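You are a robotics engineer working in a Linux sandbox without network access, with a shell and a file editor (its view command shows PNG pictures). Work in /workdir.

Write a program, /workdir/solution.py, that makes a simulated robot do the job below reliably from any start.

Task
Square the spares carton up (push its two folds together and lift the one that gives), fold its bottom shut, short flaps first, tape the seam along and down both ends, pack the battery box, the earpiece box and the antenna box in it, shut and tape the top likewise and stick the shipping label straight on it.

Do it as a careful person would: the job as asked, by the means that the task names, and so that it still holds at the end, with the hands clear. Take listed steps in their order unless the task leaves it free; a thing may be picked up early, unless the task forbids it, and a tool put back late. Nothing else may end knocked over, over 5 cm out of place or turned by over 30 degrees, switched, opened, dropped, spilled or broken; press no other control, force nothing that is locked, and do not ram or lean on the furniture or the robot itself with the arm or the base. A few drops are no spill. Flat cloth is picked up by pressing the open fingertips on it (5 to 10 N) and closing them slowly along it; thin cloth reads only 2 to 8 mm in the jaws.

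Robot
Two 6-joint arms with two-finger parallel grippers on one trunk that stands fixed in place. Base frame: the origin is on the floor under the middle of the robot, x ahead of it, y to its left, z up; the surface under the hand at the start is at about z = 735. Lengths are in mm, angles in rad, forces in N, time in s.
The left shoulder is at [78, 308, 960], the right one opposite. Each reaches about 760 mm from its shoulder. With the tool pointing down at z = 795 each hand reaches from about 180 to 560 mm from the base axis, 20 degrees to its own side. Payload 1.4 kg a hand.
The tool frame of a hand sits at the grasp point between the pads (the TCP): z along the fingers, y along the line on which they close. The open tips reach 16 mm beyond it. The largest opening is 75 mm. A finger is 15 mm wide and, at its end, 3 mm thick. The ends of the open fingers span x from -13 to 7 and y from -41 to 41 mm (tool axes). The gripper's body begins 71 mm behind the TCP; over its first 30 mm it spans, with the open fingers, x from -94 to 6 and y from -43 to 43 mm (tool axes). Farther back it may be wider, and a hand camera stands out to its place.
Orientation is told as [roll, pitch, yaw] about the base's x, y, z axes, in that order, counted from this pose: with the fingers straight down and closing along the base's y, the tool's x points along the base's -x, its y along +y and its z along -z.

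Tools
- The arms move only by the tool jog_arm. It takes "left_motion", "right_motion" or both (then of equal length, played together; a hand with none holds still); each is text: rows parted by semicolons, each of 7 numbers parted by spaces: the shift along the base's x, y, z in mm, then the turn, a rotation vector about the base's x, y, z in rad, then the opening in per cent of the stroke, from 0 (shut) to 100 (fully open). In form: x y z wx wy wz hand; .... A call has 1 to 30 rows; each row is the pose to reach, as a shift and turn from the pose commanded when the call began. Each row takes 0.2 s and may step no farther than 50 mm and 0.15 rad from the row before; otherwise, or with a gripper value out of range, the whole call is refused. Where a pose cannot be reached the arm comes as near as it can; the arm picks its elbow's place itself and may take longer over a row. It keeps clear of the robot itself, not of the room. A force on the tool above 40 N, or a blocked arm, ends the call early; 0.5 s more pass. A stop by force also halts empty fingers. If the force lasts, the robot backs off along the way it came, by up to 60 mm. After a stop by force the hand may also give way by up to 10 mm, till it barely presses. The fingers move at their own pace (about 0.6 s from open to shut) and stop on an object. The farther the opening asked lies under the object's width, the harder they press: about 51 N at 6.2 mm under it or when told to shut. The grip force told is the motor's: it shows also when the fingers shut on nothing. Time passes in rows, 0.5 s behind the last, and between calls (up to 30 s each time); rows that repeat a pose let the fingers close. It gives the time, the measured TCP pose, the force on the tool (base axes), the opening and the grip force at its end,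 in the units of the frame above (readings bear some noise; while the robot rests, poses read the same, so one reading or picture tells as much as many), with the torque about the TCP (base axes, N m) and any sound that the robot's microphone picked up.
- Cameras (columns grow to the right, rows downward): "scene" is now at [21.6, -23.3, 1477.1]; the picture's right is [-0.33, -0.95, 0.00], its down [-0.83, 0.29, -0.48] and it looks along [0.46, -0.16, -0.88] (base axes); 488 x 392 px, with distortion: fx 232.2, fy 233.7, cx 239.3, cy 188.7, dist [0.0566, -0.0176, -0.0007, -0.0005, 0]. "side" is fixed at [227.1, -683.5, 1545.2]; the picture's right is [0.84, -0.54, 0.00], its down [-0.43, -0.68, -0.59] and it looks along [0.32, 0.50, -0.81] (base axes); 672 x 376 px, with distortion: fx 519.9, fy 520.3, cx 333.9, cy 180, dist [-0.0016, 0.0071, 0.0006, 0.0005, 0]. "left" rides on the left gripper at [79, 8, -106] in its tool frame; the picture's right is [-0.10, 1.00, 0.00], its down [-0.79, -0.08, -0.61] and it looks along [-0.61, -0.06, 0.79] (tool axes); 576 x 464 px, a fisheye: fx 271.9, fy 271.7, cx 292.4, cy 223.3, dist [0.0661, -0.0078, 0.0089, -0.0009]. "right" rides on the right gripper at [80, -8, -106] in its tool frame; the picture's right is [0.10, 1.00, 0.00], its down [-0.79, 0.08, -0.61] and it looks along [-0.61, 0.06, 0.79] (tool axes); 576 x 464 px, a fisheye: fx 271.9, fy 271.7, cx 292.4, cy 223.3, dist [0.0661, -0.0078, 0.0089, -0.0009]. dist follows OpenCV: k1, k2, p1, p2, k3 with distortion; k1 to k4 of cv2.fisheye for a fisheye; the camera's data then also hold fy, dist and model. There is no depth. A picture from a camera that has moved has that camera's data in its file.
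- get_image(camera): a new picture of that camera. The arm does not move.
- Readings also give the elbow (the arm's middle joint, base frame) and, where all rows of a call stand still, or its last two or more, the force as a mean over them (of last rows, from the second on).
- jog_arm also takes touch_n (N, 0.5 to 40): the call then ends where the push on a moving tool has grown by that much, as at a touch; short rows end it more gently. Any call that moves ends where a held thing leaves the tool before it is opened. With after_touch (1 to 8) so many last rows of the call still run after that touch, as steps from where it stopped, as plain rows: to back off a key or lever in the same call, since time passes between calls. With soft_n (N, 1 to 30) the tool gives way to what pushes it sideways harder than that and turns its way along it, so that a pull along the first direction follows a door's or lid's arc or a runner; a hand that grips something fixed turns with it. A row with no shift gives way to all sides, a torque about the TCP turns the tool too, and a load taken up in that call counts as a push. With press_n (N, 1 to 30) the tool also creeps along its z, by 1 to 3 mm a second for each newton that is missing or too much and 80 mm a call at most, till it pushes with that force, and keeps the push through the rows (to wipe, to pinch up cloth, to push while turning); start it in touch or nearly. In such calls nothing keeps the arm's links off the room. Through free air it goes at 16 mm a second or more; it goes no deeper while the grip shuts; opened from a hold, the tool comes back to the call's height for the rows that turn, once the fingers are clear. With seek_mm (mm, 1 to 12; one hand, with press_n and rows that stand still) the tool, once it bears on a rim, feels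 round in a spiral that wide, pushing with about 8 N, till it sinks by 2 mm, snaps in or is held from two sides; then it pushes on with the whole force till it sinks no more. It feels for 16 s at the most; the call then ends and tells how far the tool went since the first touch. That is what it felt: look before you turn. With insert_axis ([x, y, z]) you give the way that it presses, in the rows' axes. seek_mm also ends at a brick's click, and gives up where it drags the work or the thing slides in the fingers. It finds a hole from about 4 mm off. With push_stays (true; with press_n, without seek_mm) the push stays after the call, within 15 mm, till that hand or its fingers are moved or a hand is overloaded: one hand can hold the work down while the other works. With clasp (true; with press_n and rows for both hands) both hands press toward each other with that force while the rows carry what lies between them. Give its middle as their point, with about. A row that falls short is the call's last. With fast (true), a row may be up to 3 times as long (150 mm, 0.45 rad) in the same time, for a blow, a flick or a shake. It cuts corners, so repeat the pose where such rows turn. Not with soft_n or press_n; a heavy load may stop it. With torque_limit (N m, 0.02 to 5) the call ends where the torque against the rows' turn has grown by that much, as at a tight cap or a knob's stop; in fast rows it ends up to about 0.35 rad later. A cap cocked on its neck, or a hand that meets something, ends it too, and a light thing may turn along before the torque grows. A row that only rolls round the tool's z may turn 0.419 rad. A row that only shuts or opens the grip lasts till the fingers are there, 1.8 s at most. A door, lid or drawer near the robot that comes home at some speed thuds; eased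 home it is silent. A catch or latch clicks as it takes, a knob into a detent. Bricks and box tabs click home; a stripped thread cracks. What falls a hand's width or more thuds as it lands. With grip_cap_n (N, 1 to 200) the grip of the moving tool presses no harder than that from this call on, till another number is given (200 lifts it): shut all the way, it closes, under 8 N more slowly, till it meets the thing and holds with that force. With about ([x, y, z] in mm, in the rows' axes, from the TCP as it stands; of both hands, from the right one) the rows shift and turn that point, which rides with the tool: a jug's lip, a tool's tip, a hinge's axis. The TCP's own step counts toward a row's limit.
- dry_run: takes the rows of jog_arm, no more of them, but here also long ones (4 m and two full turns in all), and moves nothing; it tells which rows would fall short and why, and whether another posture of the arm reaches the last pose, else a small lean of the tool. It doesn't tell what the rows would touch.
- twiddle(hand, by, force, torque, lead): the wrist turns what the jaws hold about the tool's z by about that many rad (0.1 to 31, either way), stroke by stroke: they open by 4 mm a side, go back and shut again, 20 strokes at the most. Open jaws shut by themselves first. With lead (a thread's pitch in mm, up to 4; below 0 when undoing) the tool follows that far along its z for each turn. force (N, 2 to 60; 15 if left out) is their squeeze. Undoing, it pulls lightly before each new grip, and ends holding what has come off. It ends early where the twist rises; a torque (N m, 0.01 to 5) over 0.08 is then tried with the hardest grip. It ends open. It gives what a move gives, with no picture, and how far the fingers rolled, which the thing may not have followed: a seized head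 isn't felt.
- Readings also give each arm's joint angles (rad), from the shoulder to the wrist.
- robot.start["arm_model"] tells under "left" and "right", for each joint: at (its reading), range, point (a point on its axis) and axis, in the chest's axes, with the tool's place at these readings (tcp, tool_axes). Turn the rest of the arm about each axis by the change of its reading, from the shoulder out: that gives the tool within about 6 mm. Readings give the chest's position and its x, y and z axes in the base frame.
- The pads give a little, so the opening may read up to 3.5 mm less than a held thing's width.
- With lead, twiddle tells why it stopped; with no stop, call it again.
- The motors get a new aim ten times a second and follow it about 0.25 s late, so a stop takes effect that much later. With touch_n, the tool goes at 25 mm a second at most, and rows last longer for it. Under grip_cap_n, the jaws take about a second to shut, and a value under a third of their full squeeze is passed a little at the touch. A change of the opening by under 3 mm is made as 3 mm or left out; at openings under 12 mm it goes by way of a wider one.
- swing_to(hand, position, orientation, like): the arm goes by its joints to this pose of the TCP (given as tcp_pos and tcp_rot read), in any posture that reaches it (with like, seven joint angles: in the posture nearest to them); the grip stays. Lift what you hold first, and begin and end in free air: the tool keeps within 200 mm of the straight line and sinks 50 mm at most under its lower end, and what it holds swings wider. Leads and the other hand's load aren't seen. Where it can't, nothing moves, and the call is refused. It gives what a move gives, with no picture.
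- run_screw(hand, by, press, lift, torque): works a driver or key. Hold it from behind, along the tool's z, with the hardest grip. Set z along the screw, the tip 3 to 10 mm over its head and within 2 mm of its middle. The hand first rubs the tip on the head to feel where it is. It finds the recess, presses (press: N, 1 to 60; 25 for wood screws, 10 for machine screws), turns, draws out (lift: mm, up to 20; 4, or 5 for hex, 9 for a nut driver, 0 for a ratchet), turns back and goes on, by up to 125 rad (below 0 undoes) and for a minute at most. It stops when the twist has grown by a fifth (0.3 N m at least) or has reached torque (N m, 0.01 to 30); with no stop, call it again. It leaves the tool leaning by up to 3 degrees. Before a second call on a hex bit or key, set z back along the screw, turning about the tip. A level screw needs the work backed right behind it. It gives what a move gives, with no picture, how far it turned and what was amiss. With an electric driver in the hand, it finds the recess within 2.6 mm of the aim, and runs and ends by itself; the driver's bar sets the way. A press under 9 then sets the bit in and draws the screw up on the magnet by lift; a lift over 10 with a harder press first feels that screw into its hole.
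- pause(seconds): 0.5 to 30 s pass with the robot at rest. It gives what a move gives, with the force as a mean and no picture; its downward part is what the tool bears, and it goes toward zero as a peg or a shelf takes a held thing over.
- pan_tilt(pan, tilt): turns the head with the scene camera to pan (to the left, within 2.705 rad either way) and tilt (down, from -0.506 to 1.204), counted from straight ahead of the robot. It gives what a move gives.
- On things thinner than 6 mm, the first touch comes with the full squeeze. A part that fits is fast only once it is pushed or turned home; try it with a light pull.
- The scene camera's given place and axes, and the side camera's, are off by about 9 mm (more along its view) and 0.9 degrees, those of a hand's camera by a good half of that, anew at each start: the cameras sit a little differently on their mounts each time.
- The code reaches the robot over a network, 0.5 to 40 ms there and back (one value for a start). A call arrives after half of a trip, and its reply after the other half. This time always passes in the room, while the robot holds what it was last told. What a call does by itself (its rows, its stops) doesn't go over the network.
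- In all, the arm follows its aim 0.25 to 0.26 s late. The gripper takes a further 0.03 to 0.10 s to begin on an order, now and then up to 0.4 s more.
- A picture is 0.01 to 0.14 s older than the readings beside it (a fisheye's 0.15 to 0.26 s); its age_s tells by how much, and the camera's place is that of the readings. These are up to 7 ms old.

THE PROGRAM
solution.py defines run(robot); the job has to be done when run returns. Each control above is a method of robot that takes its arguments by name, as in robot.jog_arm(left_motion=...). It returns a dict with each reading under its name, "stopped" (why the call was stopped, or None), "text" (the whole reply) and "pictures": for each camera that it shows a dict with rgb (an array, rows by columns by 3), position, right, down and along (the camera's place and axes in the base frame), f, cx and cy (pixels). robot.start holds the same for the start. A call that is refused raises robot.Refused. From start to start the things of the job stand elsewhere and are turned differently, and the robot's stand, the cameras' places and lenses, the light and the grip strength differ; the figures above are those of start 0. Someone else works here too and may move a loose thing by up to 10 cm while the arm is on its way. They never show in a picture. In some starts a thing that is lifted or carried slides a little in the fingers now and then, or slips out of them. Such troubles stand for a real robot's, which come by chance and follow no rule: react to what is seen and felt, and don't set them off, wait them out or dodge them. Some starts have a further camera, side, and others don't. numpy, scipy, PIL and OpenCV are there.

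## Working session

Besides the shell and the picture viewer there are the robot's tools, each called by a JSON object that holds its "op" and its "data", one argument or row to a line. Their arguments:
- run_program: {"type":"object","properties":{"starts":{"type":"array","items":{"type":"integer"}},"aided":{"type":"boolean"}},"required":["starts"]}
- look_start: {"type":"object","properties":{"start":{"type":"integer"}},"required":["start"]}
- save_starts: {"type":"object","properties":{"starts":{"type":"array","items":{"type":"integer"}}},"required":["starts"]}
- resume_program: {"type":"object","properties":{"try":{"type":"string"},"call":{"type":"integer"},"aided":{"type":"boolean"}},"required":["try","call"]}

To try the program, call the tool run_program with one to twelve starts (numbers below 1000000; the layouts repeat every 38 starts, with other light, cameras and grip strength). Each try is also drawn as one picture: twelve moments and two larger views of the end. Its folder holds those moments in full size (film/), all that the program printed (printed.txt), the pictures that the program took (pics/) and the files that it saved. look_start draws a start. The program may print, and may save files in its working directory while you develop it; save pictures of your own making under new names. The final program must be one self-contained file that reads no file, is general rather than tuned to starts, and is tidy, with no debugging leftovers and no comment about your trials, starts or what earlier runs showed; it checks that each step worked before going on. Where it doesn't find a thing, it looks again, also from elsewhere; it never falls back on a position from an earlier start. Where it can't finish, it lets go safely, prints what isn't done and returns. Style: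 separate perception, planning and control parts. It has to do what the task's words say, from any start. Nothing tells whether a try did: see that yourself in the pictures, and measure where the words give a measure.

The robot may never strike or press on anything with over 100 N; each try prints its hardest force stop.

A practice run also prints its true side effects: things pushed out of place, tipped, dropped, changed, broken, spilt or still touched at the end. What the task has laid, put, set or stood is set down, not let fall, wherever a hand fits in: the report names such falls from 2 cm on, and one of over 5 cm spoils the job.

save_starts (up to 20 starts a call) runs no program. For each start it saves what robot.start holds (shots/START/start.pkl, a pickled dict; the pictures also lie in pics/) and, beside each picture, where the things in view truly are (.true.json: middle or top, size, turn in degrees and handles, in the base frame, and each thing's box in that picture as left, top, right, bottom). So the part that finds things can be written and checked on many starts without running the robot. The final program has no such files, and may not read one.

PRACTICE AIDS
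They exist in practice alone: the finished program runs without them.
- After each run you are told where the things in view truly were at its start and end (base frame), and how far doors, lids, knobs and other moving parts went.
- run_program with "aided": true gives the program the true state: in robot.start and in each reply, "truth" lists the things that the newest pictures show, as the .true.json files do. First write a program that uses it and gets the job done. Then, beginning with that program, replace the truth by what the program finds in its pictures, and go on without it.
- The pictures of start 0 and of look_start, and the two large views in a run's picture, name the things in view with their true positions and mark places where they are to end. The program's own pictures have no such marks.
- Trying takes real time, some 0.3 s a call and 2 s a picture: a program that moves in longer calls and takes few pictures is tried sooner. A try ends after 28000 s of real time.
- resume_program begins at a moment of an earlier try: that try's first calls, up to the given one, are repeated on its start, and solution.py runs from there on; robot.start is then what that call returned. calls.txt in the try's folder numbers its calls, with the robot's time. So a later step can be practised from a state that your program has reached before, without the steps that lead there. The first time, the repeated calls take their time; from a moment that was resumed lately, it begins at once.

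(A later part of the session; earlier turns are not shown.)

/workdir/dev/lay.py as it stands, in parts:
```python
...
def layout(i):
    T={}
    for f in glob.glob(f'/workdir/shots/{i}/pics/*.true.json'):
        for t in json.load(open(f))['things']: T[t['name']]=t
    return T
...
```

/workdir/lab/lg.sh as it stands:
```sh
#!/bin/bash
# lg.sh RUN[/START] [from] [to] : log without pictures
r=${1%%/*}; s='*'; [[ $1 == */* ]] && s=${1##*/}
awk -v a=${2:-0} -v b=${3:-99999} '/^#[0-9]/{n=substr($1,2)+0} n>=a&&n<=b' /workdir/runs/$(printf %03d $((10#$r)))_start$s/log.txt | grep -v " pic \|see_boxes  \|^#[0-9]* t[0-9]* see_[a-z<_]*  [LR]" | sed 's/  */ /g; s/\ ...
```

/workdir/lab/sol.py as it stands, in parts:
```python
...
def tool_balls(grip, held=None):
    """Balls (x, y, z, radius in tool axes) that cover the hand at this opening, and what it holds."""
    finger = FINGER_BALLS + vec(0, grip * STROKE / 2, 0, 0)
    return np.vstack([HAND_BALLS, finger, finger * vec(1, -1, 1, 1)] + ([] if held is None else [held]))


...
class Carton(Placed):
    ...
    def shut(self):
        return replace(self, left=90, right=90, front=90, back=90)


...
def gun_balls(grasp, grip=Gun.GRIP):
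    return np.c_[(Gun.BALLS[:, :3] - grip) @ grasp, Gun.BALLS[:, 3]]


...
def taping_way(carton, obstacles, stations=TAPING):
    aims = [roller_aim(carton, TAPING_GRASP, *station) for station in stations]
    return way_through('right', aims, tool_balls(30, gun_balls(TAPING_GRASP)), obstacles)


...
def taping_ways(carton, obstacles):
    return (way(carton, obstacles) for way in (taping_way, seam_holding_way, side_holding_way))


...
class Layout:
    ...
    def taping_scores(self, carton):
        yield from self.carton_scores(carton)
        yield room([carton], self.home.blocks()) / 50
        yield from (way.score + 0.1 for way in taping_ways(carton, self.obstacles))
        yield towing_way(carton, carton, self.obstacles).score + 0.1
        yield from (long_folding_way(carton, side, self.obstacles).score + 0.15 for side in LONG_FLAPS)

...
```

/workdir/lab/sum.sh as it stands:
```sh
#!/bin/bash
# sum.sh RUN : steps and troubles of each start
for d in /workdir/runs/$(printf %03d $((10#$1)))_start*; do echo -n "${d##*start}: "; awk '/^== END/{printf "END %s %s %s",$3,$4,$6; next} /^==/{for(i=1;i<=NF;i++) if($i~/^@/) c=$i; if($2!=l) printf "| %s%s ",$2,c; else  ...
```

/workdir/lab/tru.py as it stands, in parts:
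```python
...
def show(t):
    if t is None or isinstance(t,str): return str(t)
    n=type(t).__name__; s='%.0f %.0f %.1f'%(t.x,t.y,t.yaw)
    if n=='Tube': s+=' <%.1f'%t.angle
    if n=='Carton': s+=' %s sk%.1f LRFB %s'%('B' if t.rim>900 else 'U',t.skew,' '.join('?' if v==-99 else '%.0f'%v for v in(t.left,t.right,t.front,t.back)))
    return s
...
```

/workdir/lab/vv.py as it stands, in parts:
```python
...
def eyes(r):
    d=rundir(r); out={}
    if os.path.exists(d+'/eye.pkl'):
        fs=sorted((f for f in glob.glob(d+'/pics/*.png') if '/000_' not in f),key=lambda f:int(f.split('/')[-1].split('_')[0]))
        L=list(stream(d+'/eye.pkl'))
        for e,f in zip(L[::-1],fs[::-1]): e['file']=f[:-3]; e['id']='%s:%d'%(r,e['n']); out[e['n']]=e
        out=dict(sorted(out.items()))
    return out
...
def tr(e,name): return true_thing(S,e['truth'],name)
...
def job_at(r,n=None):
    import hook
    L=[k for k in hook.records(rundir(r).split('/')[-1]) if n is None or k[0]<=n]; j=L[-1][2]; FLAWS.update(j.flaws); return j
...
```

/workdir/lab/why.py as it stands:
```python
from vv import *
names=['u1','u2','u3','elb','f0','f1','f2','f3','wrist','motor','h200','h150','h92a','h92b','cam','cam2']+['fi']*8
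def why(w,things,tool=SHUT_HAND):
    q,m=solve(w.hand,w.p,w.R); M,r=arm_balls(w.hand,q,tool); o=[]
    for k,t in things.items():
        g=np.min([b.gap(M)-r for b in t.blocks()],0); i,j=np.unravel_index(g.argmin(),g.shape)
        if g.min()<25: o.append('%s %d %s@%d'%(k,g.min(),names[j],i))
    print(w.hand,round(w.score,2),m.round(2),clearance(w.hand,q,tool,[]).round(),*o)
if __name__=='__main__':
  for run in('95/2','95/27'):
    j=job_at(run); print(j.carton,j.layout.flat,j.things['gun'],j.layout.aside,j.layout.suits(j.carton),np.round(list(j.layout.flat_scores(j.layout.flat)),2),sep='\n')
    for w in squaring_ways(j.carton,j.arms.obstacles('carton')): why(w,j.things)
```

{"op": "run_program", "data": {
  "starts": [0,2,3,5,6,18,27,7],
  "aided": true
}}

```text
start 0: the program ran to its end; ended at 1202 s after 614 calls; force stops 0; side effects: none; picture: runs/097_start0/film.png
truly, at the start (base frame, mm): battery box middle [464.0, -25.0, 749.0], turned 2.0 degrees; spares carton inside top [455.0, -195.0, 823.0], turned -90.0 degrees; earpiece box middle [484.0, 137.0, 751.0], turned 156.0 degrees; antenna box middle [388.0, 114.0, 748.0], turned -113.0 degrees; shipping label middle [650.0, 50.0, 810.0], turned -90.0 degrees; spares carton left bottom flap middle [410.0, -160.0, 744.0], turned to 0.0 degrees (shut 90.0, open 0.0); spares carton front bottom flap middle [406.0, -195.0, 737.0], turned to 0.0 degrees (shut 90.0, open 0.0); spares carton left wall middle [500.0, -160.0, 744.0], turned to 2.0 degrees (shut 90.0, open 0.0); spares carton back bottom flap middle [406.0, -365.0, 747.0], turned to 0.0 degrees (shut 90.0, open 0.0); spares carton right bottom flap middle [410.0, -400.0, 740.0], turned to -0.0 degrees (shut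 90.0, open 0.0); spares carton back wall middle [500.0, -365.0, 747.0], turned to 178.0 degrees (shut 90.0, open 0.0); spares carton left top flap middle [590.0, -160.0, 744.0], turned to 0.0 degrees (shut 90.0, open 0.0); spares carton front top flap middle [594.0, -195.0, 737.0], turned to 0.0 degrees (shut 90.0, open 0.0); spares carton right wall middle [500.0, -400.0, 740.0], turned to 2.0 degrees (shut 90.0, open 0.0); spares carton back top flap middle [594.0, -365.0, 747.0], turned to 0.0 degrees (shut 90.0, open 0.0)
truly, at the end (base frame, mm): spares carton middle [543.0, -138.0, 787.0], turned -45.0 degrees; battery box middle [456.0, -246.0, 755.0], turned -52.0 degrees; spares carton inside top [482.0, -200.0, 743.0], turned -45.0 degrees; earpiece box middle [529.0, -175.0, 757.0], turned 152.0 degrees; shipping label middle [521.0, -174.0, 840.0], turned -135.0 degrees; red tape gun middle [510.0, -614.0, 764.0], turned 11.0 degrees; spares carton back wall middle [423.0, -263.0, 787.0], turned to 90.6 degrees (shut 90.0, open 0.0); spares carton back top flap middle [453.0, -232.0, 838.0], turned to 90.2 degrees (shut 90.0, open 0.0); spares carton right top flap middle [539.0, -256.0, 834.0], turned to 90.4 degrees (shut 90.0, open 0.0); spares carton right wall middle [570.0, -286.0, 787.0], turned to 89.4 degrees (shut 90.0, open 0.0); spares carton back bottom flap middle [453.0, -232.0, 737.0], turned to 90.0 degrees (shut 90.0, open 0.0); spares carton left top flap middle [427.0, -145.0, 834.0], turned to 90.0 degrees (shut 90.0, open 0.0)
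truly, parts that move: spares carton left bottom flap turns from 90 (shut) to 0 (open) degrees: 0 at the start, -0.9 to 147.7 on the way, 89.7 at the end; spares carton front bottom flap turns from 90 (shut) to 0 (open) degrees: 0 at the start, -0.2 to 90.3 on the way, 90 at the end; spares carton left wall turns from 90 (shut) to 0 (open) degrees: 2 at the start, 2 to 135 on the way, 89.4 at the end; spares carton back bottom flap turns from 90 (shut) to 0 (open) degrees: 0 at the start, -10.4 to 90.3 on the way, 90 at the end; spares carton right bottom flap turns from 90 (shut) to 0 (open) degrees: -0 at the start, -0 to 146.9 on the way, 89.7 at the end; spares carton back wall turns from 90 (shut) to 0 (open) degrees: 178 at the start, 45 to 178 on the way, 90.6 at the end; spares carton left top flap turns from 90 (shut) to 0 (open) degrees: 0 at the start, 0 to 139.2 on the way, 90 at the end; spares carton front top flap turns from 90 (shut) to 0 (open) degrees: 0 at the start, -2.5 to 90.3 on the way, 90.3 at the end
#216 Trouble: the back flap does not give.
#392 Trouble: the battery box is not between the fingers.

start 2: the program ran to its end; ended at 735 s after 388 calls; force stops 0; side effects: none; picture: runs/097_start2/film.png
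truly, at the start (base frame, mm): spares carton middle [469.0, -236.0, 737.0], turned -99.0 degrees; battery box middle [399.0, -10.0, 749.0], turned -22.0 degrees; spares carton inside top [425.0, -229.0, 823.0], turned -99.0 degrees; earpiece box middle [375.0, 135.0, 751.0], turned -84.0 degrees; antenna box middle [530.0, -31.0, 748.0], turned -146.0 degrees; shipping label middle [665.0, 59.0, 810.0], turned -88.0 degrees; spares carton front bottom flap middle [377.0, -221.0, 737.0], turned to 0.0 degrees (shut 90.0, open 0.0); spares carton left bottom flap middle [386.0, -187.0, 744.0], turned to 0.0 degrees (shut 90.0, open 0.0); spares carton back bottom flap middle [350.0, -389.0, 747.0], turned to 0.0 degrees (shut 90.0, open 0.0); spares carton right bottom flap middle [348.0, -424.0, 740.0], turned to -0.0 degrees (shut 90.0, open 0.0); spares carton left wall middle [475.0, -201.0, 744.0], turned to 2.0 degrees (shut 90.0, open 0.0); spares carton back wall middle [442.0, -403.0, 747.0], turned to 178.0 degrees (shut 90.0, open 0.0); spares carton right wall middle [437.0, -438.0, 740.0], turned to 2.0 degrees (shut 90.0, open 0.0); spares carton left top flap middle [564.0, -215.0, 744.0], turned to 0.0 degrees (shut 90.0, open 0.0); spares carton front top flap middle [562.0, -251.0, 737.0], turned to 0.0 degrees (shut 90.0, open 0.0); spares carton back top flap middle [535.0, -418.0, 747.0], turned to 0.0 degrees (shut 90.0, open 0.0)
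truly, at the end (base frame, mm): spares carton middle [492.0, -57.0, 787.0], turned -62.0 degrees; battery box middle [381.0, -134.0, 755.0], turned -78.0 degrees; spares carton inside top [416.0, -99.0, 743.0], turned -62.0 degrees; earpiece box middle [463.0, -81.0, 757.0], turned -43.0 degrees; antenna box middle [559.0, 100.0, 748.0], turned 176.0 degrees; shipping label middle [665.0, 59.0, 810.0], turned -88.0 degrees; label feeder middle [691.0, 60.0, 772.0], turned -88.0 degrees; spares carton front top flap middle [493.0, -57.0, 881.0], turned to -0.5 degrees (shut 90.0, open 0.0); spares carton front bottom flap middle [454.0, -78.0, 737.0], turned to 90.2 degrees (shut 90.0, open 0.0); spares carton left top flap middle [358.0, 7.0, 877.0], turned to 1.2 degrees (shut 90.0, open 0.0); spares carton left wall middle [358.0, 8.0, 787.0], turned to 89.9 degrees (shut 90.0, open 0.0); spares carton left bottom flap middle [378.0, -30.0, 741.0], turned to 89.9 degrees (shut 90.0, open 0.0); red tape gun middle [428.0, -638.0, 764.0], turned 33.0 degrees; spares carton right bottom flap middle [453.0, -168.0, 741.0], turned to 89.9 degrees (shut 90.0, open 0.0); spares carton back bottom flap middle [378.0, -120.0, 737.0], turned to 90.2 degrees (shut 90.0, open 0.0); spares carton right top flap middle [474.0, -206.0, 877.0], turned to 0.1 degrees (shut 90.0, open 0.0)
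truly, parts that move: spares carton front bottom flap turns from 90 (shut) to 0 (open) degrees: 0 at the start, -0.2 to 90.3 on the way, 90.2 at the end; spares carton left bottom flap turns from 90 (shut) to 0 (open) degrees: 0 at the start, 0 to 145.3 on the way, 89.9 at the end; spares carton back bottom flap turns from 90 (shut) to 0 (open) degrees: 0 at the start, -10.7 to 90.3 on the way, 90.2 at the end; spares carton right bottom flap turns from 90 (shut) to 0 (open) degrees: -0 at the start, -0 to 143.7 on the way, 89.9 at the end; spares carton left wall turns from 90 (shut) to 0 (open) degrees: 2 at the start, 2 to 135 on the way, 89.9 at the end; spares carton back wall turns from 90 (shut) to 0 (open) degrees: 178 at the start, 45 to 178 on the way, 90.1 at the end; spares carton right wall turns from 90 (shut) to 0 (open) degrees: 2 at the start, 2 to 135 on the way, 89.9 at the end; spares carton left top flap turns from 90 (shut) to 0 (open) degrees: 0 at the start, 0 to 5.2 on the way, 1.2 at the end
#364 Trouble: the antenna box is not between the fingers.
#376 Trouble: the antenna box is not between the fingers.
#387 Trouble: the antenna box is not between the fingers.

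start 3: the program ran to its end; ended at 524 s after 287 calls; force stops 0; side effects: none; picture: runs/097_start3/film.png
truly, at the start (base frame, mm): spares carton middle [537.0, -185.0, 737.0], turned -95.0 degrees; battery box middle [631.0, -2.0, 749.0], turned 3.0 degrees; spares carton inside top [492.0, -181.0, 823.0], turned -95.0 degrees; earpiece box middle [654.0, 159.0, 751.0], turned -179.0 degrees; antenna box middle [502.0, 131.0, 748.0], turned 165.0 degrees; shipping label middle [776.0, 73.0, 810.0], turned -72.0 degrees; spares carton left bottom flap middle [450.0, -142.0, 744.0], turned to 0.0 degrees (shut 90.0, open 0.0); spares carton front bottom flap middle [443.0, -177.0, 737.0], turned to 0.0 degrees (shut 90.0, open 0.0); spares carton back bottom flap middle [429.0, -346.0, 747.0], turned to 0.0 degrees (shut 90.0, open 0.0); spares carton left wall middle [540.0, -150.0, 744.0], turned to 2.0 degrees (shut 90.0, open 0.0); spares carton right bottom flap middle [430.0, -381.0, 740.0], turned to -0.0 degrees (shut 90.0, open 0.0); spares carton back wall middle [523.0, -354.0, 747.0], turned to 178.0 degrees (shut 90.0, open 0.0); spares carton right wall middle [520.0, -389.0, 740.0], turned to 2.0 degrees (shut 90.0, open 0.0); spares carton left top flap middle [630.0, -157.0, 744.0], turned to 0.0 degrees (shut 90.0, open 0.0); spares carton front top flap middle [630.0, -192.0, 737.0], turned to 0.0 degrees (shut 90.0, open 0.0)
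truly, at the end (base frame, mm): spares carton middle [411.0, -224.0, 871.0], turned -48.0 degrees; battery box middle [603.0, 63.0, 749.0], turned -30.0 degrees; spares carton inside top [476.0, -166.0, 916.0], turned -48.0 degrees; earpiece box middle [644.0, 162.0, 751.0], turned -180.0 degrees; antenna box middle [502.0, 171.0, 748.0], turned 165.0 degrees; shipping label middle [776.0, 73.0, 810.0], turned -72.0 degrees; red tape gun middle [529.0, -573.0, 764.0], turned 32.0 degrees; spares carton front bottom flap middle [437.0, -201.0, 948.0], turned to 53.2 degrees (shut 90.0, open 0.0); spares carton right bottom flap middle [529.0, -225.0, 919.0], turned to 89.3 degrees (shut 90.0, open 0.0); spares carton front top flap middle [411.0, -224.0, 778.0], turned to 0.3 degrees (shut 90.0, open 0.0); spares carton right wall middle [558.0, -258.0, 871.0], turned to 89.4 degrees (shut 90.0, open 0.0); spares carton right top flap middle [557.0, -258.0, 782.0], turned to 0.0 degrees (shut 90.0, open 0.0)
truly, parts that move: spares carton left bottom flap turns from 90 (shut) to 0 (open) degrees: 0 at the start, 0 to 142.9 on the way, 87.9 at the end; spares carton front bottom flap turns from 90 (shut) to 0 (open) degrees: 0 at the start, -0.3 to 90.3 on the way, 53.2 at the end; spares carton back bottom flap turns from 90 (shut) to 0 (open) degrees: 0 at the start, -10.5 to 90.3 on the way, 53.2 at the end; spares carton left wall turns from 90 (shut) to 0 (open) degrees: 2 at the start, 2 to 135 on the way, 89.4 at the end; spares carton right bottom flap turns from 90 (shut) to 0 (open) degrees: -0 at the start, -0 to 147.5 on the way, 89.3 at the end; spares carton back wall turns from 90 (shut) to 0 (open) degrees: 178 at the start, 45 to 178 on the way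, 90.6 at the end; spares carton right wall turns from 90 (shut) to 0 (open) degrees: 2 at the start, 2 to 135 on the way, 89.4 at the end; spares carton left top flap turns from 90 (shut) to 0 (open) degrees: 0 at the start, 0 to 0.7 on the way, 0.7 at the end
#242 Trouble: jog_arm was refused: row 1 steps farther than a row can; nothing moved.
#285 Not done: tape the bottom; turn the carton over; pack the boxes; fold the top shut; tape t

start 5: the program ran to its end; ended at 1067 s after 539 calls; force stops 0; side effects: none; picture: runs/097_start5/film.png
truly, at the start (base frame, mm): spares carton middle [450.0, -145.0, 737.0], turned -90.0 degrees; battery box middle [317.0, 175.0, 749.0], turned -114.0 degrees; spares carton inside top [405.0, -145.0, 823.0], turned -90.0 degrees; earpiece box middle [499.0, 41.0, 751.0], turned -142.0 degrees; antenna box middle [459.0, 160.0, 748.0], turned 20.0 degrees; shipping label middle [600.0, 100.0, 810.0], turned -90.0 degrees; spares carton left bottom flap middle [360.0, -110.0, 744.0], turned to 0.0 degrees (shut 90.0, open 0.0); spares carton front bottom flap middle [356.0, -145.0, 737.0], turned to 0.0 degrees (shut 90.0, open 0.0); spares carton left wall middle [450.0, -110.0, 744.0], turned to 2.0 degrees (shut 90.0, open 0.0); spares carton back bottom flap middle [356.0, -315.0, 747.0], turned to 0.0 degrees (shut 90.0, open 0.0); spares carton left top flap middle [540.0, -110.0, 744.0], turned to 0.0 degrees (shut 90.0, open 0.0); spares carton back wall middle [450.0, -315.0, 747.0], turned to 178.0 degrees (shut 90.0, open 0.0); spares carton right bottom flap middle [360.0, -350.0, 740.0], turned to -0.0 degrees (shut 90.0, open 0.0); spares carton front top flap middle [544.0,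 -145.0, 737.0], turned to 0.0 degrees (shut 90.0, open 0.0); label feeder middle [626.0, 100.0, 772.0], turned -90.0 degrees; spares carton right wall middle [450.0, -350.0, 740.0], turned to 2.0 degrees (shut 90.0, open 0.0)
truly, at the end (base frame, mm): spares carton middle [535.0, -107.0, 787.0], turned -44.0 degrees; battery box middle [446.0, -213.0, 755.0], turned 127.0 degrees; spares carton inside top [475.0, -169.0, 743.0], turned -44.0 degrees; earpiece box middle [514.0, -135.0, 756.0], turned 153.0 degrees; antenna box middle [471.0, -167.0, 755.0], turned -44.0 degrees; shipping label middle [503.0, -134.0, 840.0], turned -134.0 degrees; red tape gun middle [465.0, -568.0, 764.0], turned 11.0 degrees; spares carton back wall middle [413.0, -230.0, 787.0], turned to 88.8 degrees (shut 90.0, open 0.0); spares carton back top flap middle [443.0, -198.0, 838.0], turned to 90.2 degrees (shut 90.0, open 0.0); spares carton right top flap middle [532.0, -222.0, 834.0], turned to 90.0 degrees (shut 90.0, open 0.0)
truly, parts that move: spares carton left bottom flap turns from 90 (shut) to 0 (open) degrees: 0 at the start, -0.4 to 145.8 on the way, 89.7 at the end; spares carton front bottom flap turns from 90 (shut) to 0 (open) degrees: 0 at the start, -0.2 to 90.3 on the way, 90 at the end; spares carton left wall turns from 90 (shut) to 0 (open) degrees: 2 at the start, 2 to 135 on the way, 91.2 at the end; spares carton back bottom flap turns from 90 (shut) to 0 (open) degrees: 0 at the start, -9.5 to 90.3 on the way, 90 at the end; spares carton left top flap turns from 90 (shut) to 0 (open) degrees: 0 at the start, -1.5 to 147.9 on the way, 90.1 at the end; spares carton back wall turns from 90 (shut) to 0 (open) degrees: 178 at the start, 45 to 178 on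 the way, 88.8 at the end; spares carton right bottom flap turns from 90 (shut) to 0 (open) degrees: -0 at the start, -0 to 143.2 on the way, 89.7 at the end; spares carton front top flap turns from 90 (shut) to 0 (open) degrees: 0 at the start, -2.5 to 90.3 on the way, 90.3 at the end

start 6: the program ran to its end; ended at 985 s after 488 calls; force stops 0; side effects: none; picture: runs/097_start6/film.png
truly, at the start (base frame, mm): spares carton middle [471.0, -204.0, 737.0], turned -91.0 degrees; battery box middle [416.0, 49.0, 749.0], turned 176.0 degrees; spares carton inside top [427.0, -203.0, 823.0], turned -91.0 degrees; earpiece box middle [546.0, -18.0, 751.0], turned 176.0 degrees; antenna box middle [567.0, 146.0, 748.0], turned -29.0 degrees; shipping label middle [679.0, 94.0, 810.0], turned -89.0 degrees; spares carton left bottom flap middle [382.0, -167.0, 744.0], turned to 0.0 degrees (shut 90.0, open 0.0); spares carton front bottom flap middle [377.0, -202.0, 737.0], turned to 0.0 degrees (shut 90.0, open 0.0); spares carton left wall middle [472.0, -169.0, 744.0], turned to 2.0 degrees (shut 90.0, open 0.0); spares carton back bottom flap middle [374.0, -372.0, 747.0], turned to 0.0 degrees (shut 90.0, open 0.0); spares carton back wall middle [468.0, -374.0, 747.0], turned to 178.0 degrees (shut 90.0, open 0.0); spares carton right bottom flap middle [377.0, -407.0, 740.0], turned to -0.0 degrees (shut 90.0, open 0.0); spares carton left top flap middle [562.0, -171.0, 744.0], turned to 0.0 degrees (shut 90.0, open 0.0); spares carton front top flap middle [565.0, -206.0, 737.0], turned to 0.0 degrees (shut 90.0, open 0.0); spares carton right wall middle [467.0, -409.0, 740.0], turned to 2.0 degrees (shut 90.0, open 0.0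); spares carton back top flap middle [561.0, -376.0, 747.0], turned to 0.0 degrees (shut 90.0, open 0.0)
truly, at the end (base frame, mm): spares carton middle [540.0, -119.0, 787.0], turned -42.0 degrees; battery box middle [458.0, -230.0, 755.0], turned 129.0 degrees; spares carton inside top [482.0, -183.0, 743.0], turned -42.0 degrees; earpiece box middle [520.0, -149.0, 756.0], turned 154.0 degrees; antenna box middle [480.0, -182.0, 755.0], turned -42.0 degrees; shipping label middle [514.0, -148.0, 840.0], turned -132.0 degrees; red tape gun middle [551.0, -569.0, 764.0], turned 1.0 degrees; spares carton back wall middle [425.0, -249.0, 787.0], turned to 90.4 degrees (shut 90.0, open 0.0); spares carton back top flap middle [454.0, -217.0, 838.0], turned to 90.2 degrees (shut 90.0, open 0.0); spares carton right top flap middle [541.0, -236.0, 834.0], turned to 90.0 degrees (shut 90.0, open 0.0); spares carton right wall middle [573.0, -265.0, 787.0], turned to 89.6 degrees (shut 90.0, open 0.0); spares carton back bottom flap middle [454.0, -217.0, 737.0], turned to 90.0 degrees (shut 90.0, open 0.0)
truly, parts that move: spares carton left bottom flap turns from 90 (shut) to 0 (open) degrees: 0 at the start, 0 to 145.1 on the way, 89.7 at the end; spares carton front bottom flap turns from 90 (shut) to 0 (open) degrees: 0 at the start, -0.2 to 90.3 on the way, 90 at the end; spares carton left wall turns from 90 (shut) to 0 (open) degrees: 2 at the start, 2 to 135 on the way, 89.6 at the end; spares carton back bottom flap turns from 90 (shut) to 0 (open) degrees: 0 at the start, -10.1 to 90.3 on the way, 90 at the end; spares carton back wall turns from 90 (shut) to 0 (open) degrees: 178 at the start, 45 to 178 on the way, 90.4 at the end; spares carton right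 bottom flap turns from 90 (shut) to 0 (open) degrees: -0 at the start, -0 to 140.2 on the way, 89.7 at the end; spares carton left top flap turns from 90 (shut) to 0 (open) degrees: 0 at the start, 0 to 144.6 on the way, 90 at the end; spares carton front top flap turns from 90 (shut) to 0 (open) degrees: 0 at the start, -2.2 to 90.3 on the way, 90.3 at the end

start 18: the program ran to its end; ended at 828 s after 511 calls; force stops 1, the hardest at 40 N; side effects: none; picture: runs/097_start18/film.png
truly, at the start (base frame, mm): spares carton middle [515.0, -261.0, 737.0], turned -92.0 degrees; battery box middle [454.0, -61.0, 749.0], turned -18.0 degrees; spares carton inside top [471.0, -259.0, 823.0], turned -92.0 degrees; earpiece box middle [604.0, -65.0, 751.0], turned -56.0 degrees; antenna box middle [442.0, 84.0, 748.0], turned 110.0 degrees; shipping label middle [718.0, 52.0, 810.0], turned -73.0 degrees; spares carton left bottom flap middle [426.0, -223.0, 744.0], turned to 0.0 degrees (shut 90.0, open 0.0); spares carton front bottom flap middle [421.0, -258.0, 737.0], turned to 0.0 degrees (shut 90.0, open 0.0); spares carton left wall middle [516.0, -226.0, 744.0], turned to 2.0 degrees (shut 90.0, open 0.0); spares carton back bottom flap middle [417.0, -428.0, 747.0], turned to 0.0 degrees (shut 90.0, open 0.0); spares carton right bottom flap middle [419.0, -463.0, 740.0], turned to -0.0 degrees (shut 90.0, open 0.0); spares carton back wall middle [510.0, -430.0, 747.0], turned to 178.0 degrees (shut 90.0, open 0.0); spares carton left top flap middle [606.0, -228.0, 744.0], turned to 0.0 degrees (shut 90.0, open 0.0); spares carton front top flap middle [609.0, -263.0, 737.0], turned to 0.0 degrees (shut 90.0, open 0.0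); spares carton right wall middle [509.0, -466.0, 740.0], turned to 2.0 degrees (shut 90.0, open 0.0); spares carton back top flap middle [604.0, -433.0, 747.0], turned to 0.0 degrees (shut 90.0, open 0.0)
truly, at the end (base frame, mm): spares carton middle [523.0, 1.0, 787.0], turned -56.0 degrees; battery box middle [561.0, 21.0, 749.0], turned -48.0 degrees; spares carton inside top [451.0, -48.0, 743.0], turned -56.0 degrees; earpiece box middle [590.0, 133.0, 751.0], turned -30.0 degrees; antenna box middle [488.0, 130.0, 748.0], turned 138.0 degrees; shipping label middle [718.0, 52.0, 810.0], turned -73.0 degrees; red tape gun middle [480.0, -607.0, 764.0], turned 33.0 degrees; spares carton left top flap middle [383.0, 52.0, 877.0], turned to 1.0 degrees (shut 90.0, open 0.0); spares carton left wall middle [382.0, 52.0, 787.0], turned to 89.8 degrees (shut 90.0, open 0.0); spares carton front top flap middle [522.0, 0.0, 881.0], turned to 1.0 degrees (shut 90.0, open 0.0)
truly, parts that move: spares carton left bottom flap turns from 90 (shut) to 0 (open) degrees: 0 at the start, 0 to 141.1 on the way, 89.9 at the end; spares carton front bottom flap turns from 90 (shut) to 0 (open) degrees: 0 at the start, -0.1 to 90.3 on the way, 90.2 at the end; spares carton left wall turns from 90 (shut) to 0 (open) degrees: 2 at the start, 2 to 133.2 on the way, 89.8 at the end; spares carton back bottom flap turns from 90 (shut) to 0 (open) degrees: 0 at the start, -9.7 to 90.3 on the way, 90.2 at the end; spares carton right bottom flap turns from 90 (shut) to 0 (open) degrees: -0 at the start, -0 to 144.5 on the way, 90 at the end; spares carton back wall turns from 90 (shut) to 0 (open) degrees: 178 at the start, 46.8 to 178 on the way, 90.2 at the end; spares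 carton left top flap turns from 90 (shut) to 0 (open) degrees: 0 at the start, 0 to 1 on the way, 1 at the end; spares carton front top flap turns from 90 (shut) to 0 (open) degrees: 0 at the start, -2.8 to 2.6 on the way, 1 at the end
#116 Trouble: the antenna box is not between the fingers.
#178 Trouble: a move ended early: stopped in row 2 (left hand): the force on the tool passed it
#436 Trouble: the left arm has no room to take the battery box.

start 27: the program ran to its end; ended at 734 s after 418 calls; force stops 0; side effects: none; picture: runs/097_start27/film.png
truly, at the start (base frame, mm): spares carton middle [400.0, -195.0, 737.0], turned -90.0 degrees; battery box middle [413.0, -3.0, 749.0], turned -147.0 degrees; spares carton inside top [355.0, -195.0, 823.0], turned -90.0 degrees; earpiece box middle [492.0, 173.0, 751.0], turned 6.0 degrees; antenna box middle [275.0, 130.0, 748.0], turned -44.0 degrees; shipping label middle [550.0, 50.0, 810.0], turned -90.0 degrees; spares carton left bottom flap middle [310.0, -160.0, 744.0], turned to 0.0 degrees (shut 90.0, open 0.0); spares carton front bottom flap middle [306.0, -195.0, 737.0], turned to 0.0 degrees (shut 90.0, open 0.0); spares carton left wall middle [400.0, -160.0, 744.0], turned to 2.0 degrees (shut 90.0, open 0.0); spares carton back bottom flap middle [306.0, -365.0, 747.0], turned to 0.0 degrees (shut 90.0, open 0.0); spares carton left top flap middle [490.0, -160.0, 744.0], turned to 0.0 degrees (shut 90.0, open 0.0); spares carton front top flap middle [494.0, -195.0, 737.0], turned to 0.0 degrees (shut 90.0, open 0.0); spares carton back wall middle [400.0, -365.0, 747.0], turned to 178.0 degrees (shut 90.0, open 0.0); spares carton right bottom flap middle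 [310.0, -400.0, 740.0], turned to -0.0 degrees (shut 90.0, open 0.0); spares carton right wall middle [400.0, -400.0, 740.0], turned to 2.0 degrees (shut 90.0, open 0.0); spares carton back top flap middle [494.0, -365.0, 747.0], turned to 0.0 degrees (shut 90.0, open 0.0)
truly, at the end (base frame, mm): spares carton middle [393.0, -140.0, 871.0], turned -49.0 degrees; battery box middle [405.0, 136.0, 749.0], turned -149.0 degrees; spares carton inside top [458.0, -83.0, 916.0], turned -49.0 degrees; earpiece box middle [519.0, 171.0, 751.0], turned 35.0 degrees; antenna box middle [275.0, 130.0, 748.0], turned -44.0 degrees; shipping label middle [550.0, 50.0, 810.0], turned -90.0 degrees; red tape gun middle [369.0, -662.0, 764.0], turned 40.0 degrees; spares carton left wall middle [380.0, 7.0, 871.0], turned to 88.2 degrees (shut 90.0, open 0.0); spares carton left bottom flap middle [407.0, -26.0, 918.0], turned to 90.3 degrees (shut 90.0, open 0.0); spares carton left top flap middle [380.0, 7.0, 782.0], turned to -0.0 degrees (shut 90.0, open 0.0)
truly, parts that move: spares carton left bottom flap turns from 90 (shut) to 0 (open) degrees: 0 at the start, 0 to 146 on the way, 90.3 at the end; spares carton front bottom flap turns from 90 (shut) to 0 (open) degrees: 0 at the start, -0.8 to 90.3 on the way, 90.3 at the end; spares carton left wall turns from 90 (shut) to 0 (open) degrees: 2 at the start, 2 to 135 on the way, 88.2 at the end; spares carton back bottom flap turns from 90 (shut) to 0 (open) degrees: 0 at the start, -11.8 to 90.3 on the way, 90.3 at the end; spares carton left top flap turns from 90 (shut) to 0 (open) degrees: 0 at the start, 0 to 0 on the way, -0 at the end; spares carton front top flap turns from 90 (shut) to 0 (open) degrees: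 0 at the start, -4.1 to 1.4 on the way, 0.2 at the end; spares carton back wall turns from 90 (shut) to 0 (open) degrees: 178 at the start, 45 to 178 on the way, 91.8 at the end; spares carton right bottom flap turns from 90 (shut) to 0 (open) degrees: -0 at the start, -0 to 147.9 on the way, 90.3 at the end
#85 Trouble: the battery box is not between the fingers.
#108 Trouble: the battery box is not between the fingers.
#267 Trouble: the roller does not bear on the carton.

start 7: the program ran to its end; ended at 1049 s after 534 calls; force stops 0; side effects: none; picture: runs/097_start7/film.png
truly, at the start (base frame, mm): spares carton middle [516.0, -115.0, 737.0], turned -98.0 degrees; battery box middle [405.0, 62.0, 749.0], turned -1.0 degrees; spares carton inside top [472.0, -109.0, 823.0], turned -98.0 degrees; earpiece box middle [508.0, 115.0, 751.0], turned -28.0 degrees; antenna box middle [386.0, 197.0, 748.0], turned 42.0 degrees; shipping label middle [688.0, 81.0, 810.0], turned -109.0 degrees; spares carton front bottom flap middle [423.0, -103.0, 737.0], turned to 0.0 degrees (shut 90.0, open 0.0); spares carton back bottom flap middle [401.0, -271.0, 747.0], turned to 0.0 degrees (shut 90.0, open 0.0); spares carton left bottom flap middle [431.0, -69.0, 744.0], turned to 0.0 degrees (shut 90.0, open 0.0); spares carton back wall middle [494.0, -284.0, 747.0], turned to 178.0 degrees (shut 90.0, open 0.0); spares carton left wall middle [521.0, -80.0, 744.0], turned to 2.0 degrees (shut 90.0, open 0.0); spares carton front top flap middle [609.0, -128.0, 737.0], turned to 0.0 degrees (shut 90.0, open 0.0); spares carton back top flap middle [587.0, -296.0, 747.0], turned to 0.0 degrees (shut 90.0, open 0.0); spares carton left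 top flap middle [610.0, -92.0, 744.0], turned to 0.0 degrees (shut 90.0, open 0.0)
truly, at the end (base frame, mm): spares carton middle [538.0, -101.0, 787.0], turned -43.0 degrees; battery box middle [454.0, -212.0, 755.0], turned -53.0 degrees; spares carton inside top [479.0, -164.0, 743.0], turned -43.0 degrees; earpiece box middle [518.0, -132.0, 757.0], turned -25.0 degrees; antenna box middle [477.0, -164.0, 755.0], turned -43.0 degrees; shipping label middle [508.0, -132.0, 840.0], turned -133.0 degrees; spares carton back wall middle [421.0, -230.0, 787.0], turned to 90.9 degrees (shut 90.0, open 0.0); spares carton back top flap middle [451.0, -198.0, 838.0], turned to 90.2 degrees (shut 90.0, open 0.0); red tape gun middle [617.0, -548.0, 764.0], turned 7.0 degrees; spares carton right top flap middle [537.0, -219.0, 834.0], turned to 90.3 degrees (shut 90.0, open 0.0)
truly, parts that move: spares carton front bottom flap turns from 90 (shut) to 0 (open) degrees: 0 at the start, -0.4 to 90.3 on the way, 90 at the end; spares carton back bottom flap turns from 90 (shut) to 0 (open) degrees: 0 at the start, -9.6 to 90.3 on the way, 90 at the end; spares carton left bottom flap turns from 90 (shut) to 0 (open) degrees: 0 at the start, -0.8 to 146.4 on the way, 89.7 at the end; spares carton back wall turns from 90 (shut) to 0 (open) degrees: 178 at the start, 45 to 178 on the way, 90.9 at the end; spares carton left wall turns from 90 (shut) to 0 (open) degrees: 2 at the start, 2 to 135 on the way, 89.1 at the end; spares carton front top flap turns from 90 (shut) to 0 (open) degrees: 0 at the start, -3.6 to 90.3 on the way, 90.3 at the end; spares carton back top flap turns from 90 (shut) to 0 (open) degrees: 0 at the start, -4.5 to 90.3 on the way, 90.2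 at the end; spares carton left top flap turns from 90 (shut) to 0 (open) degrees: 0 at the start, 0 to 145.9 on the way, 90 at the end
#326 Trouble: the battery box is not between the fingers.
```

```bash
cd /workdir; lab/sum.sh 97 | sed 's/ @[0-9]* @/ @/g; s/ @[0-9]* @/ @/g; s/ @[0-9]* @/ @/g; s/is not between the fingers/NBF/g'
```

```text
0: @0 | 1@66 @75 | 2@77 @171 | 3@174 @181 | 4@183 @210 [the back flap does not give.] @271 | 5@273 @336 | 6@341 @380 | 7@384 [the battery box NBF.] @396 [FALLBACK battery box] @465 | 8@465 @513 | 9@515 @571 | 10@576 @590 | 11@601 @611 END @613 t1199 real1444
18: @0 | 1@66 @84 | 2@86 @107 [the antenna box NBF.] @167 [a move ended early: stopped in row 2 (left hand): the force on the too] @217 | 3@220 @227 | 4@229 @284 | 5@286 @351 | 6@356 @395 | 7@399 [FALLBACK battery box] [FALLBACK battery box] [the left arm has no room to take the battery box.] @436 [FALLBACK battery box] [FALLBACK battery box] [the left arm has no room to take the battery box.] @473 [FALLBACK battery box] [FALLBACK battery box] [the left arm has no room to take the battery box.] END @510 t822 real950
2: @0 | 1@66 @75 | 2@77 @155 | 3@158 @165 | 4@167 @216 | 5@218 @272 | 6@277 @316 | 7@320 @357 [the antenna box NBF.] @368 [the antenna box NBF.] @379 [the antenna box NBF.] END @387 t732 real904
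27: @0 | 1@66 @75 | 2@77 [the battery box NBF.] @99 [the battery box NBF.] @168 | 3@171 @178 | 4@180 @227 | 5@229 [the roller does not bear on the carton.] @280 [a move ended early: left hand out of reach, approached as far as the a] @307 [the fingertips slipped off the front flap.] @321 [the left hand cannot reach [537.  82. 993.].] @367 [the left hand cannot reach [534.  85. 993.].] [Not done: tape the bottom; turn the carton over; pack the boxes; fold ] END @417 t731 real959
3: @0 | 1@66 @75 | 2@77 @155 | 3@158 @165 | 4@167 @214 | 5@216 @227 [jog_arm was refused: row 1 steps farther than a row can; nothing moved] @273 [Not done: tape the bottom; turn the carton over; pack the boxes; fold ] END @286 t521 real570
5: @0 | 1@66 @75 | 2@77 @144 | 3@147 @154 | 4@156 @203 | 5@205 @258 | 6@263 @302 [FALLBACK carton] | 7@319 @385 | 8@385 @441 | 9@443 @496 | 10@501 @515 | 11@526 @536 END @538 t1064 real1310
6: @0 | 1@66 @75 | 2@77 @128 | 3@131 @138 | 4@140 @187 | 5@189 @241 | 6@246 @285 | 7@289 @342 | 8@342 @390 | 9@392 @445 | 10@450 @464 | 11@475 @485 END @487 t982 real1182
7: @0 | 1@66 @75 | 2@77 @155 | 3@158 @165 | 4@167 @214 | 5@216 @268 | 6@273 @312 | 7@316 [the battery box NBF.] @386 | 8@386 @434 | 9@436 @491 | 10@496 @510 | 11@521 @531 END @533 t1046 real1268
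```

View /workdir/runs/097_start5/film.png

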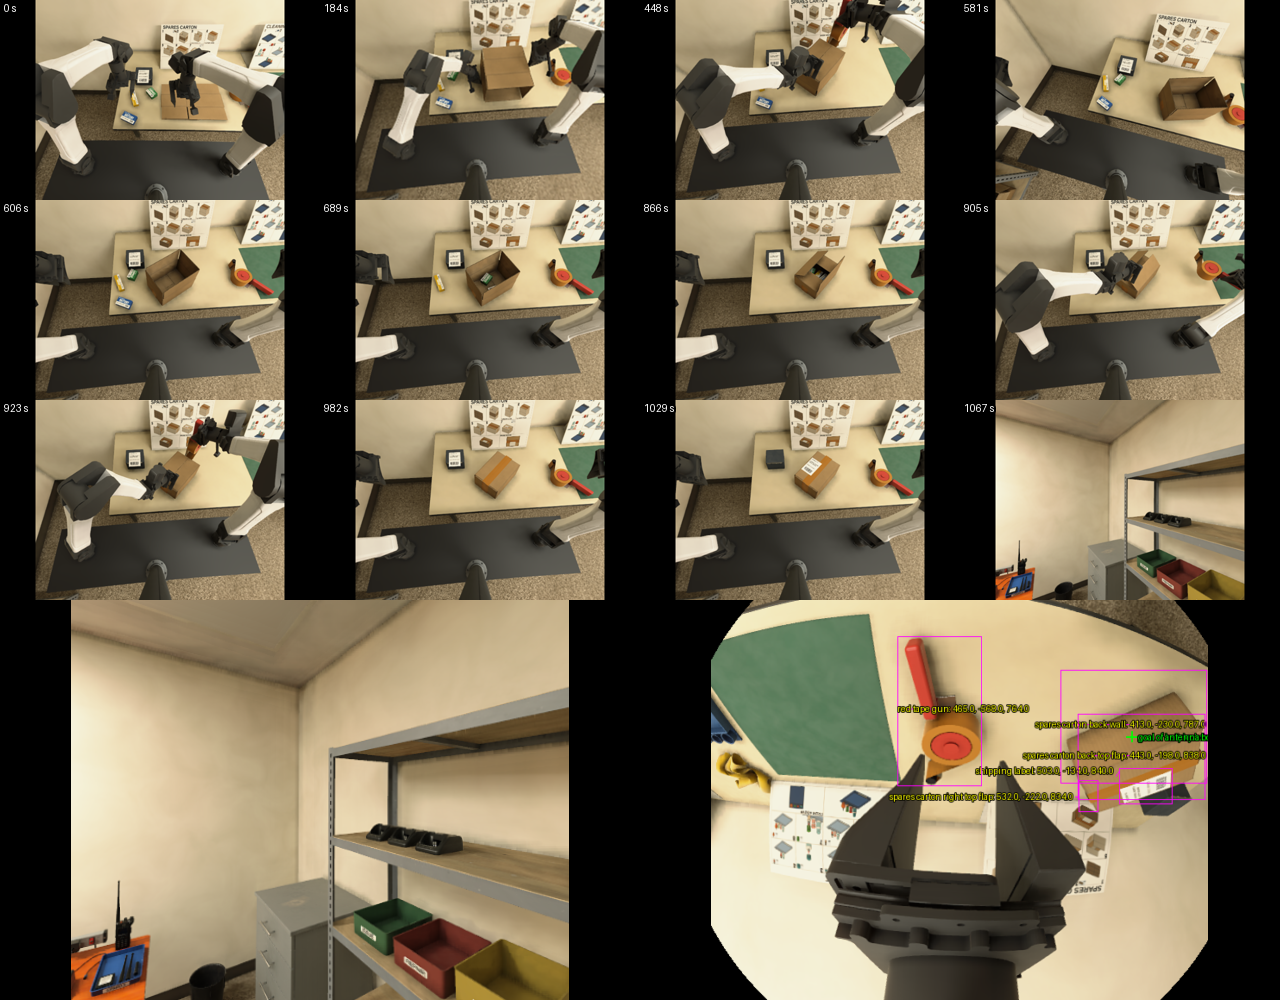

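```bash
cd /workdir; W=150 lab/lg.sh 97/3 216 262 | grep -v "let_go\|take_gun"; export OMP_NUM_THREADS=1 PYTHONPATH=$PYTHONPATH:lab:tmp; cat > tmp/a.py <<'E'
from why import *
j=job_at('97/3',260); print(j.layout.taping[920], np.round(list(j.layout.taping_scores(j.layout.taping[920])),2).tolist())
for e in eyes('97/3').values():
    if e['n']>216 and e['who'].startswith('see_carton'):
        K=tr(e,'carton').shut(); print(e['n'],show(K)[:16],[round(float(w.score),2) for w in taping_ways(K,j.layout.obstacles)])
why(taping_way(K,j.layout.obstacles),{k:v for k,v in j.things.items() if k!='carton'},tool_balls(30, gun_balls(TAPING_GRASP)))
E
python3 tmp/a.py
```

```text
 SEE carton 496 -177 -43.1 B sk-3.0 LRFB 87 92 53 56 | true 493 -176 -44.0 B sk-0.5 LRFB ? 90 53 ?
== 5 tape the bottom @216 t427 cpu46 real479
 SEE carton 496 -177 -43.1 B sk-2.7 LRFB 87 92 53 55 | true 493 -176 -44.0 B sk-0.5 LRFB ? 90 53 ?
 SEE gun 554 -651 14.0 | true 548 -654 13.0
 SEE gun 554 -651 13.9 | true 548 -654 13.0
#225 t435 put_gun R[493 -618 787] F[5 -6 -6] w21.8 | 493 -176 -44.0 B sk-0.5 LRFB ? 90 53 ?
#226 t437 put_gun R[496 -619 768] F[3 -6 -4] w21.8 
#227 t439 put_gun R[494 -617 814] F[-2 2 -2] w44.7 
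== 5 tape the bottom @227 t439 cpu46 real494
 SEE carton 496 -177 -43.1 B sk-2.4 LRFB 87 92 53 55 | true 493 -176 -44.0 B sk-0.5 LRFB ? 90 53 ?
 SEE gun 535 -570 32.2 | true 531 -575 32.0
#236 t451 tape R[496 -618 848] F[3 -3 -6] w21.8 
#237 t456 hold_seam L[421 -118 1020] F[2 -2 1] w74.8 | 494 -176 -44.0 B sk-0.5 LRFB 88 90 53 53
#239 t458 hold_seam L[418 -120 950] F[0 -1 8] w74.8 | 494 -176 -44.0 B sk-0.5 LRFB 89 90 81 81
#240 t459 hold_seam L[415 -115 933] F[0 -1 19] w74.8 | 491 -175 -44.0 B sk-0.5 LRFB 90 90 90 90
#241 t462 sight R[534 -521 970] F[-1 1 0] STOP stopped in row 5 (right hand): the held thing left the tool; the commanded pose is now the measured one
#242 jog_arm REFUSED row 1 steps farther than a row can; nothing moved
!! Trouble: jog_arm was refused: row 1 steps farther than a row can; nothing moved.
== 5 tape the bottom @248 t470 cpu49 real527
#250 t474 see_carton swing_to R[298 -539 1002] F[-1 1 -1] 
#252 t478 see_carton swing_to L[320 380 1008] F[2 0 0] w74.8 
 SEE carton 479 -168 -47.8 B sk-2.2 LRFB 90 90 53 55 | true 475 -166 -48.0 B sk-0.6 LRFB ? 89 53 ?
 SEE gun 572 -594 62.6 | true 570 -601 63.0
 SEE gun 572 -595 62.6 | true 570 -601 63.0
#256 t483 drag R[542 -736 810] F[-1 1 1] | wall [411.0, -224.0, 871.0] -48.0
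#258 t484 drag R[547 -741 786] F[-6 8 5] 
#259 t485 drag R[548 -740 786] F[-2 2 1] 
#260 t487 drag R[520 -730 786] F[-4 5 3] 
#261 t488 drag R[488 -715 787] F[5 -6 0] 
#262 t489 drag R[480 -705 803] F[-1 1 -2] | 475 -166 -48.0 B sk0.0 LRFB ? ? ? ?
== 5 tape the bottom @262 t489 cpu50 real540
Carton(x=490, y=np.float64(-182.5), yaw=-41, rim=920.0, skew=0.0, left=0.0, right=0.0, front=0.0, back=0.0) [0.46, 3.3, 5.07, 1.66, 1.75, 1.46, 1.75, 0.85, 0.85]
217 493 -176 -44.0 B [1.6, 1.65, 1.32]
229 493 -176 -44.0 B [1.6, 1.65, 1.32]
253 475 -166 -48.0 B [1.21, 1.65, 1.32]
264 475 -166 -48.0 B [1.21, 1.65, 1.32]
275 475 -166 -48.0 B [1.21, 1.65, 1.32]
right 1.21 [0.7 0.8 0.8 0.9 1.  0.9 0.9 0.9 0.9 0.8 0.8 0.9] [221. 214. 212. 209. 197. 152.  87.  38.  35.  32.  85.  38.]
```

```bash
cd /workdir; W=150 lab/lg.sh 97/27 236 310 | grep -v "^#[0-9]* t[0-9]* \(move\|take_gun\|let_go\|put_gun\)[^|]*$" | sed 's/\. / /g; s/\.\]/]/g' | head -64
```

```text
#237 t457 tape R[343 -707 848] F[-3 7 -6] w21.8 
#238 t462 hold_seam L[414 -128 1014] F[-5 5 -1] w74.9 | 484 -184 -41.0 B sk-2.3 LRFB 89 90 53 53
#240 t464 hold_seam L[416 -136 945] F[-2 0 6] w74.9 | 484 -184 -41.0 B sk-2.3 LRFB 90 90 81 83
#241 t465 hold_seam L[412 -131 931] F[-1 1 18] w74.9 | 484 -184 -41.0 B sk-2.3 LRFB 90 90 90 90
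#242 t473 sight R[520 -282 1178] F[-2 0 -6] w21.8 
#243 t474 sight R[537 -230 1181] F[5 -1 0] w21.8 
 ROLLER read [92.4 2.5 51.6] seen [95 -0.5 54.5] true [85 1.8 65.3] [13.5 0.9 0.1]
 aim [161.5 -60 14 ] read [164 -1 -59] F [0 0 -0] true [158 2 -45] [13 1 1] 
 aim [152.5 -60 14 ] read [153 -1 -61] F [0 0 0] true [147 2 -48] [13 1 1] 
#248 t479 move R[571 -254 1070] F[10 -5 -1] w21.8 {'heard': 'rip'} | 478 -172 -38.0 B sk-2.2 LRFB 90 90 90 90
 aim [136.5 -58 14 -7 ] read [123 6 -60] F [-6 -0 -1] true [137 -5 -44] [12 2 -4] rip
#250 t480 move R[568 -236 1070] F[6 -5 -3] w21.8 | 470 -158 -35.0 B sk-2.2 LRFB 90 90 90 90
 aim [136.5 -58 14 -7 ] read [118 4 -60] F [-6 0 -1] true [136 -8 -44] [12 1 0] 
#252 t481 move R[561 -216 1069] F[6 -3 -6] w21.8 | 458 -144 -31.0 B sk-2.2 LRFB 90 90 90 90
 aim [136.5 -58 14 -7 ] read [116 3 -60] F [-6 0 -0] true [136 -9 -45] [11 1 -3] 
#254 t483 move R[555 -197 1069] F[-1 -1 -7] w21.8 | 447 -134 -29.0 B sk-2.2 LRFB 90 90 90 90
 aim [136.5 -58 14 -7 ] read [118 3 -61] F [-6 0 0] true [137 -5 -46] [11 1 -2] 
#255 t484 move R[552 -197 1096] F[2 -4 -6] w21.8 {'heard': 'rip'} | 446 -134 -29.0 B sk-2.2 LRFB 90 90 90 90
 aim [136.5 -32 15 -7 ] read [118 0 -34] F [-6 1 0] true [137 -10 -19] [12 0 -0] rip
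#257 t485 move R[542 -177 1096] F[4 -3 -6] w21.8 | 431 -121 -26.0 B sk-2.0 LRFB 90 90 90 90
 aim [136.5 -32 15 -7 ] read [114 6 -34] F [-6 -0 1] true [136 -4 -18] [12 1 -1] 
#259 t486 move R[531 -164 1098] F[8 -2 -3] w21.8 | 421 -114 -24.0 B sk-1.9 LRFB 90 90 90 90
 aim [136.5 -32 15 -7 ] read [121 5 -31] F [-6 -0 0] true [137 -2 -16] [13 1 -2] 
 aim [136.5 -10 15 -7 ] read [109 10 2] F [-5 0 -3] true [109 9 18] [11 3 0] rip
 aim [136.5 -10 15 -7 ] read [43 15 1] F [-1 -0 -6] true [41 14 17] [2 4 7] rip
#265 t490 move R[478 -137 1128] F[3 0 4] w21.8 | 421 -115 -24.0 B sk-1.9 LRFB 90 90 90 90
 aim [136.5 -10 15 -7 ] read [43 15 1] F [-1 -0 -7] true [40 15 18] [3 5 6] 
#267 t491 move R[473 -143 1128] F[3 0 4] w21.8 | 420 -115 -24.0 B sk-1.9 LRFB 90 90 90 90
 aim [136.5 -10 15 -7 ] read [42 11 0] F [-1 -1 -8] true [40 10 19] [4 6 8] 
!! Trouble: the roller does not bear on the carton.
#276 t512 let_go L[417 -134 942] F[0 1 -1] w74.9 | 422 -116 -24.0 B sk-1.9 LRFB 90 90 90 90
== 5 tape the bottom @280 t516 cpu56 real628
 SEE carton 424 -118 -24.4 B sk-3.3 LRFB 90 90 90 90 | true 419 -115 -24.0 B sk0.0 LRFB ? 90 90 ?
 TAPED (-115.5, 0, 4) 0.35
 SEE gun 374 -650 38.3 | true 372 -659 38.0
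#286 t528 take_gun R[343 -710 837] F[-5 12 0] w44.9 | wall [384.0, -194.0, 871.0] -24.0
#291 t534 tape R[344 -708 849] F[3 -7 -5] w21.8 
#292 t537 hold_seam L[349 -88 1015] F[-2 5 -2] w74.9 | 422 -116 -24.0 B sk-1.9 LRFB 90 90 90 90
#294 t539 hold_seam L[345 -89 940] F[-1 2 7] w74.9 
#295 t540 hold_seam L[344 -90 937] F[0 1 14] w74.9 {'left hand out of reach, approached as far as the arm can': "row 3 (row 3: the arm would meet the 
!! Trouble: a move ended early: left hand out of reach, approached as far as the arm can.
#304 t551 let_go L[278 -23 884] F[-1 0 0] w74.9 | 424 -116 -24.0 B sk-1.9 LRFB 90 90 90 90
== 5 tape the bottom @307 t555 cpu57 real678
#309 t560 see_carton swing_to R[301 -550 1006] F[1 -2 1] w55.8 
```

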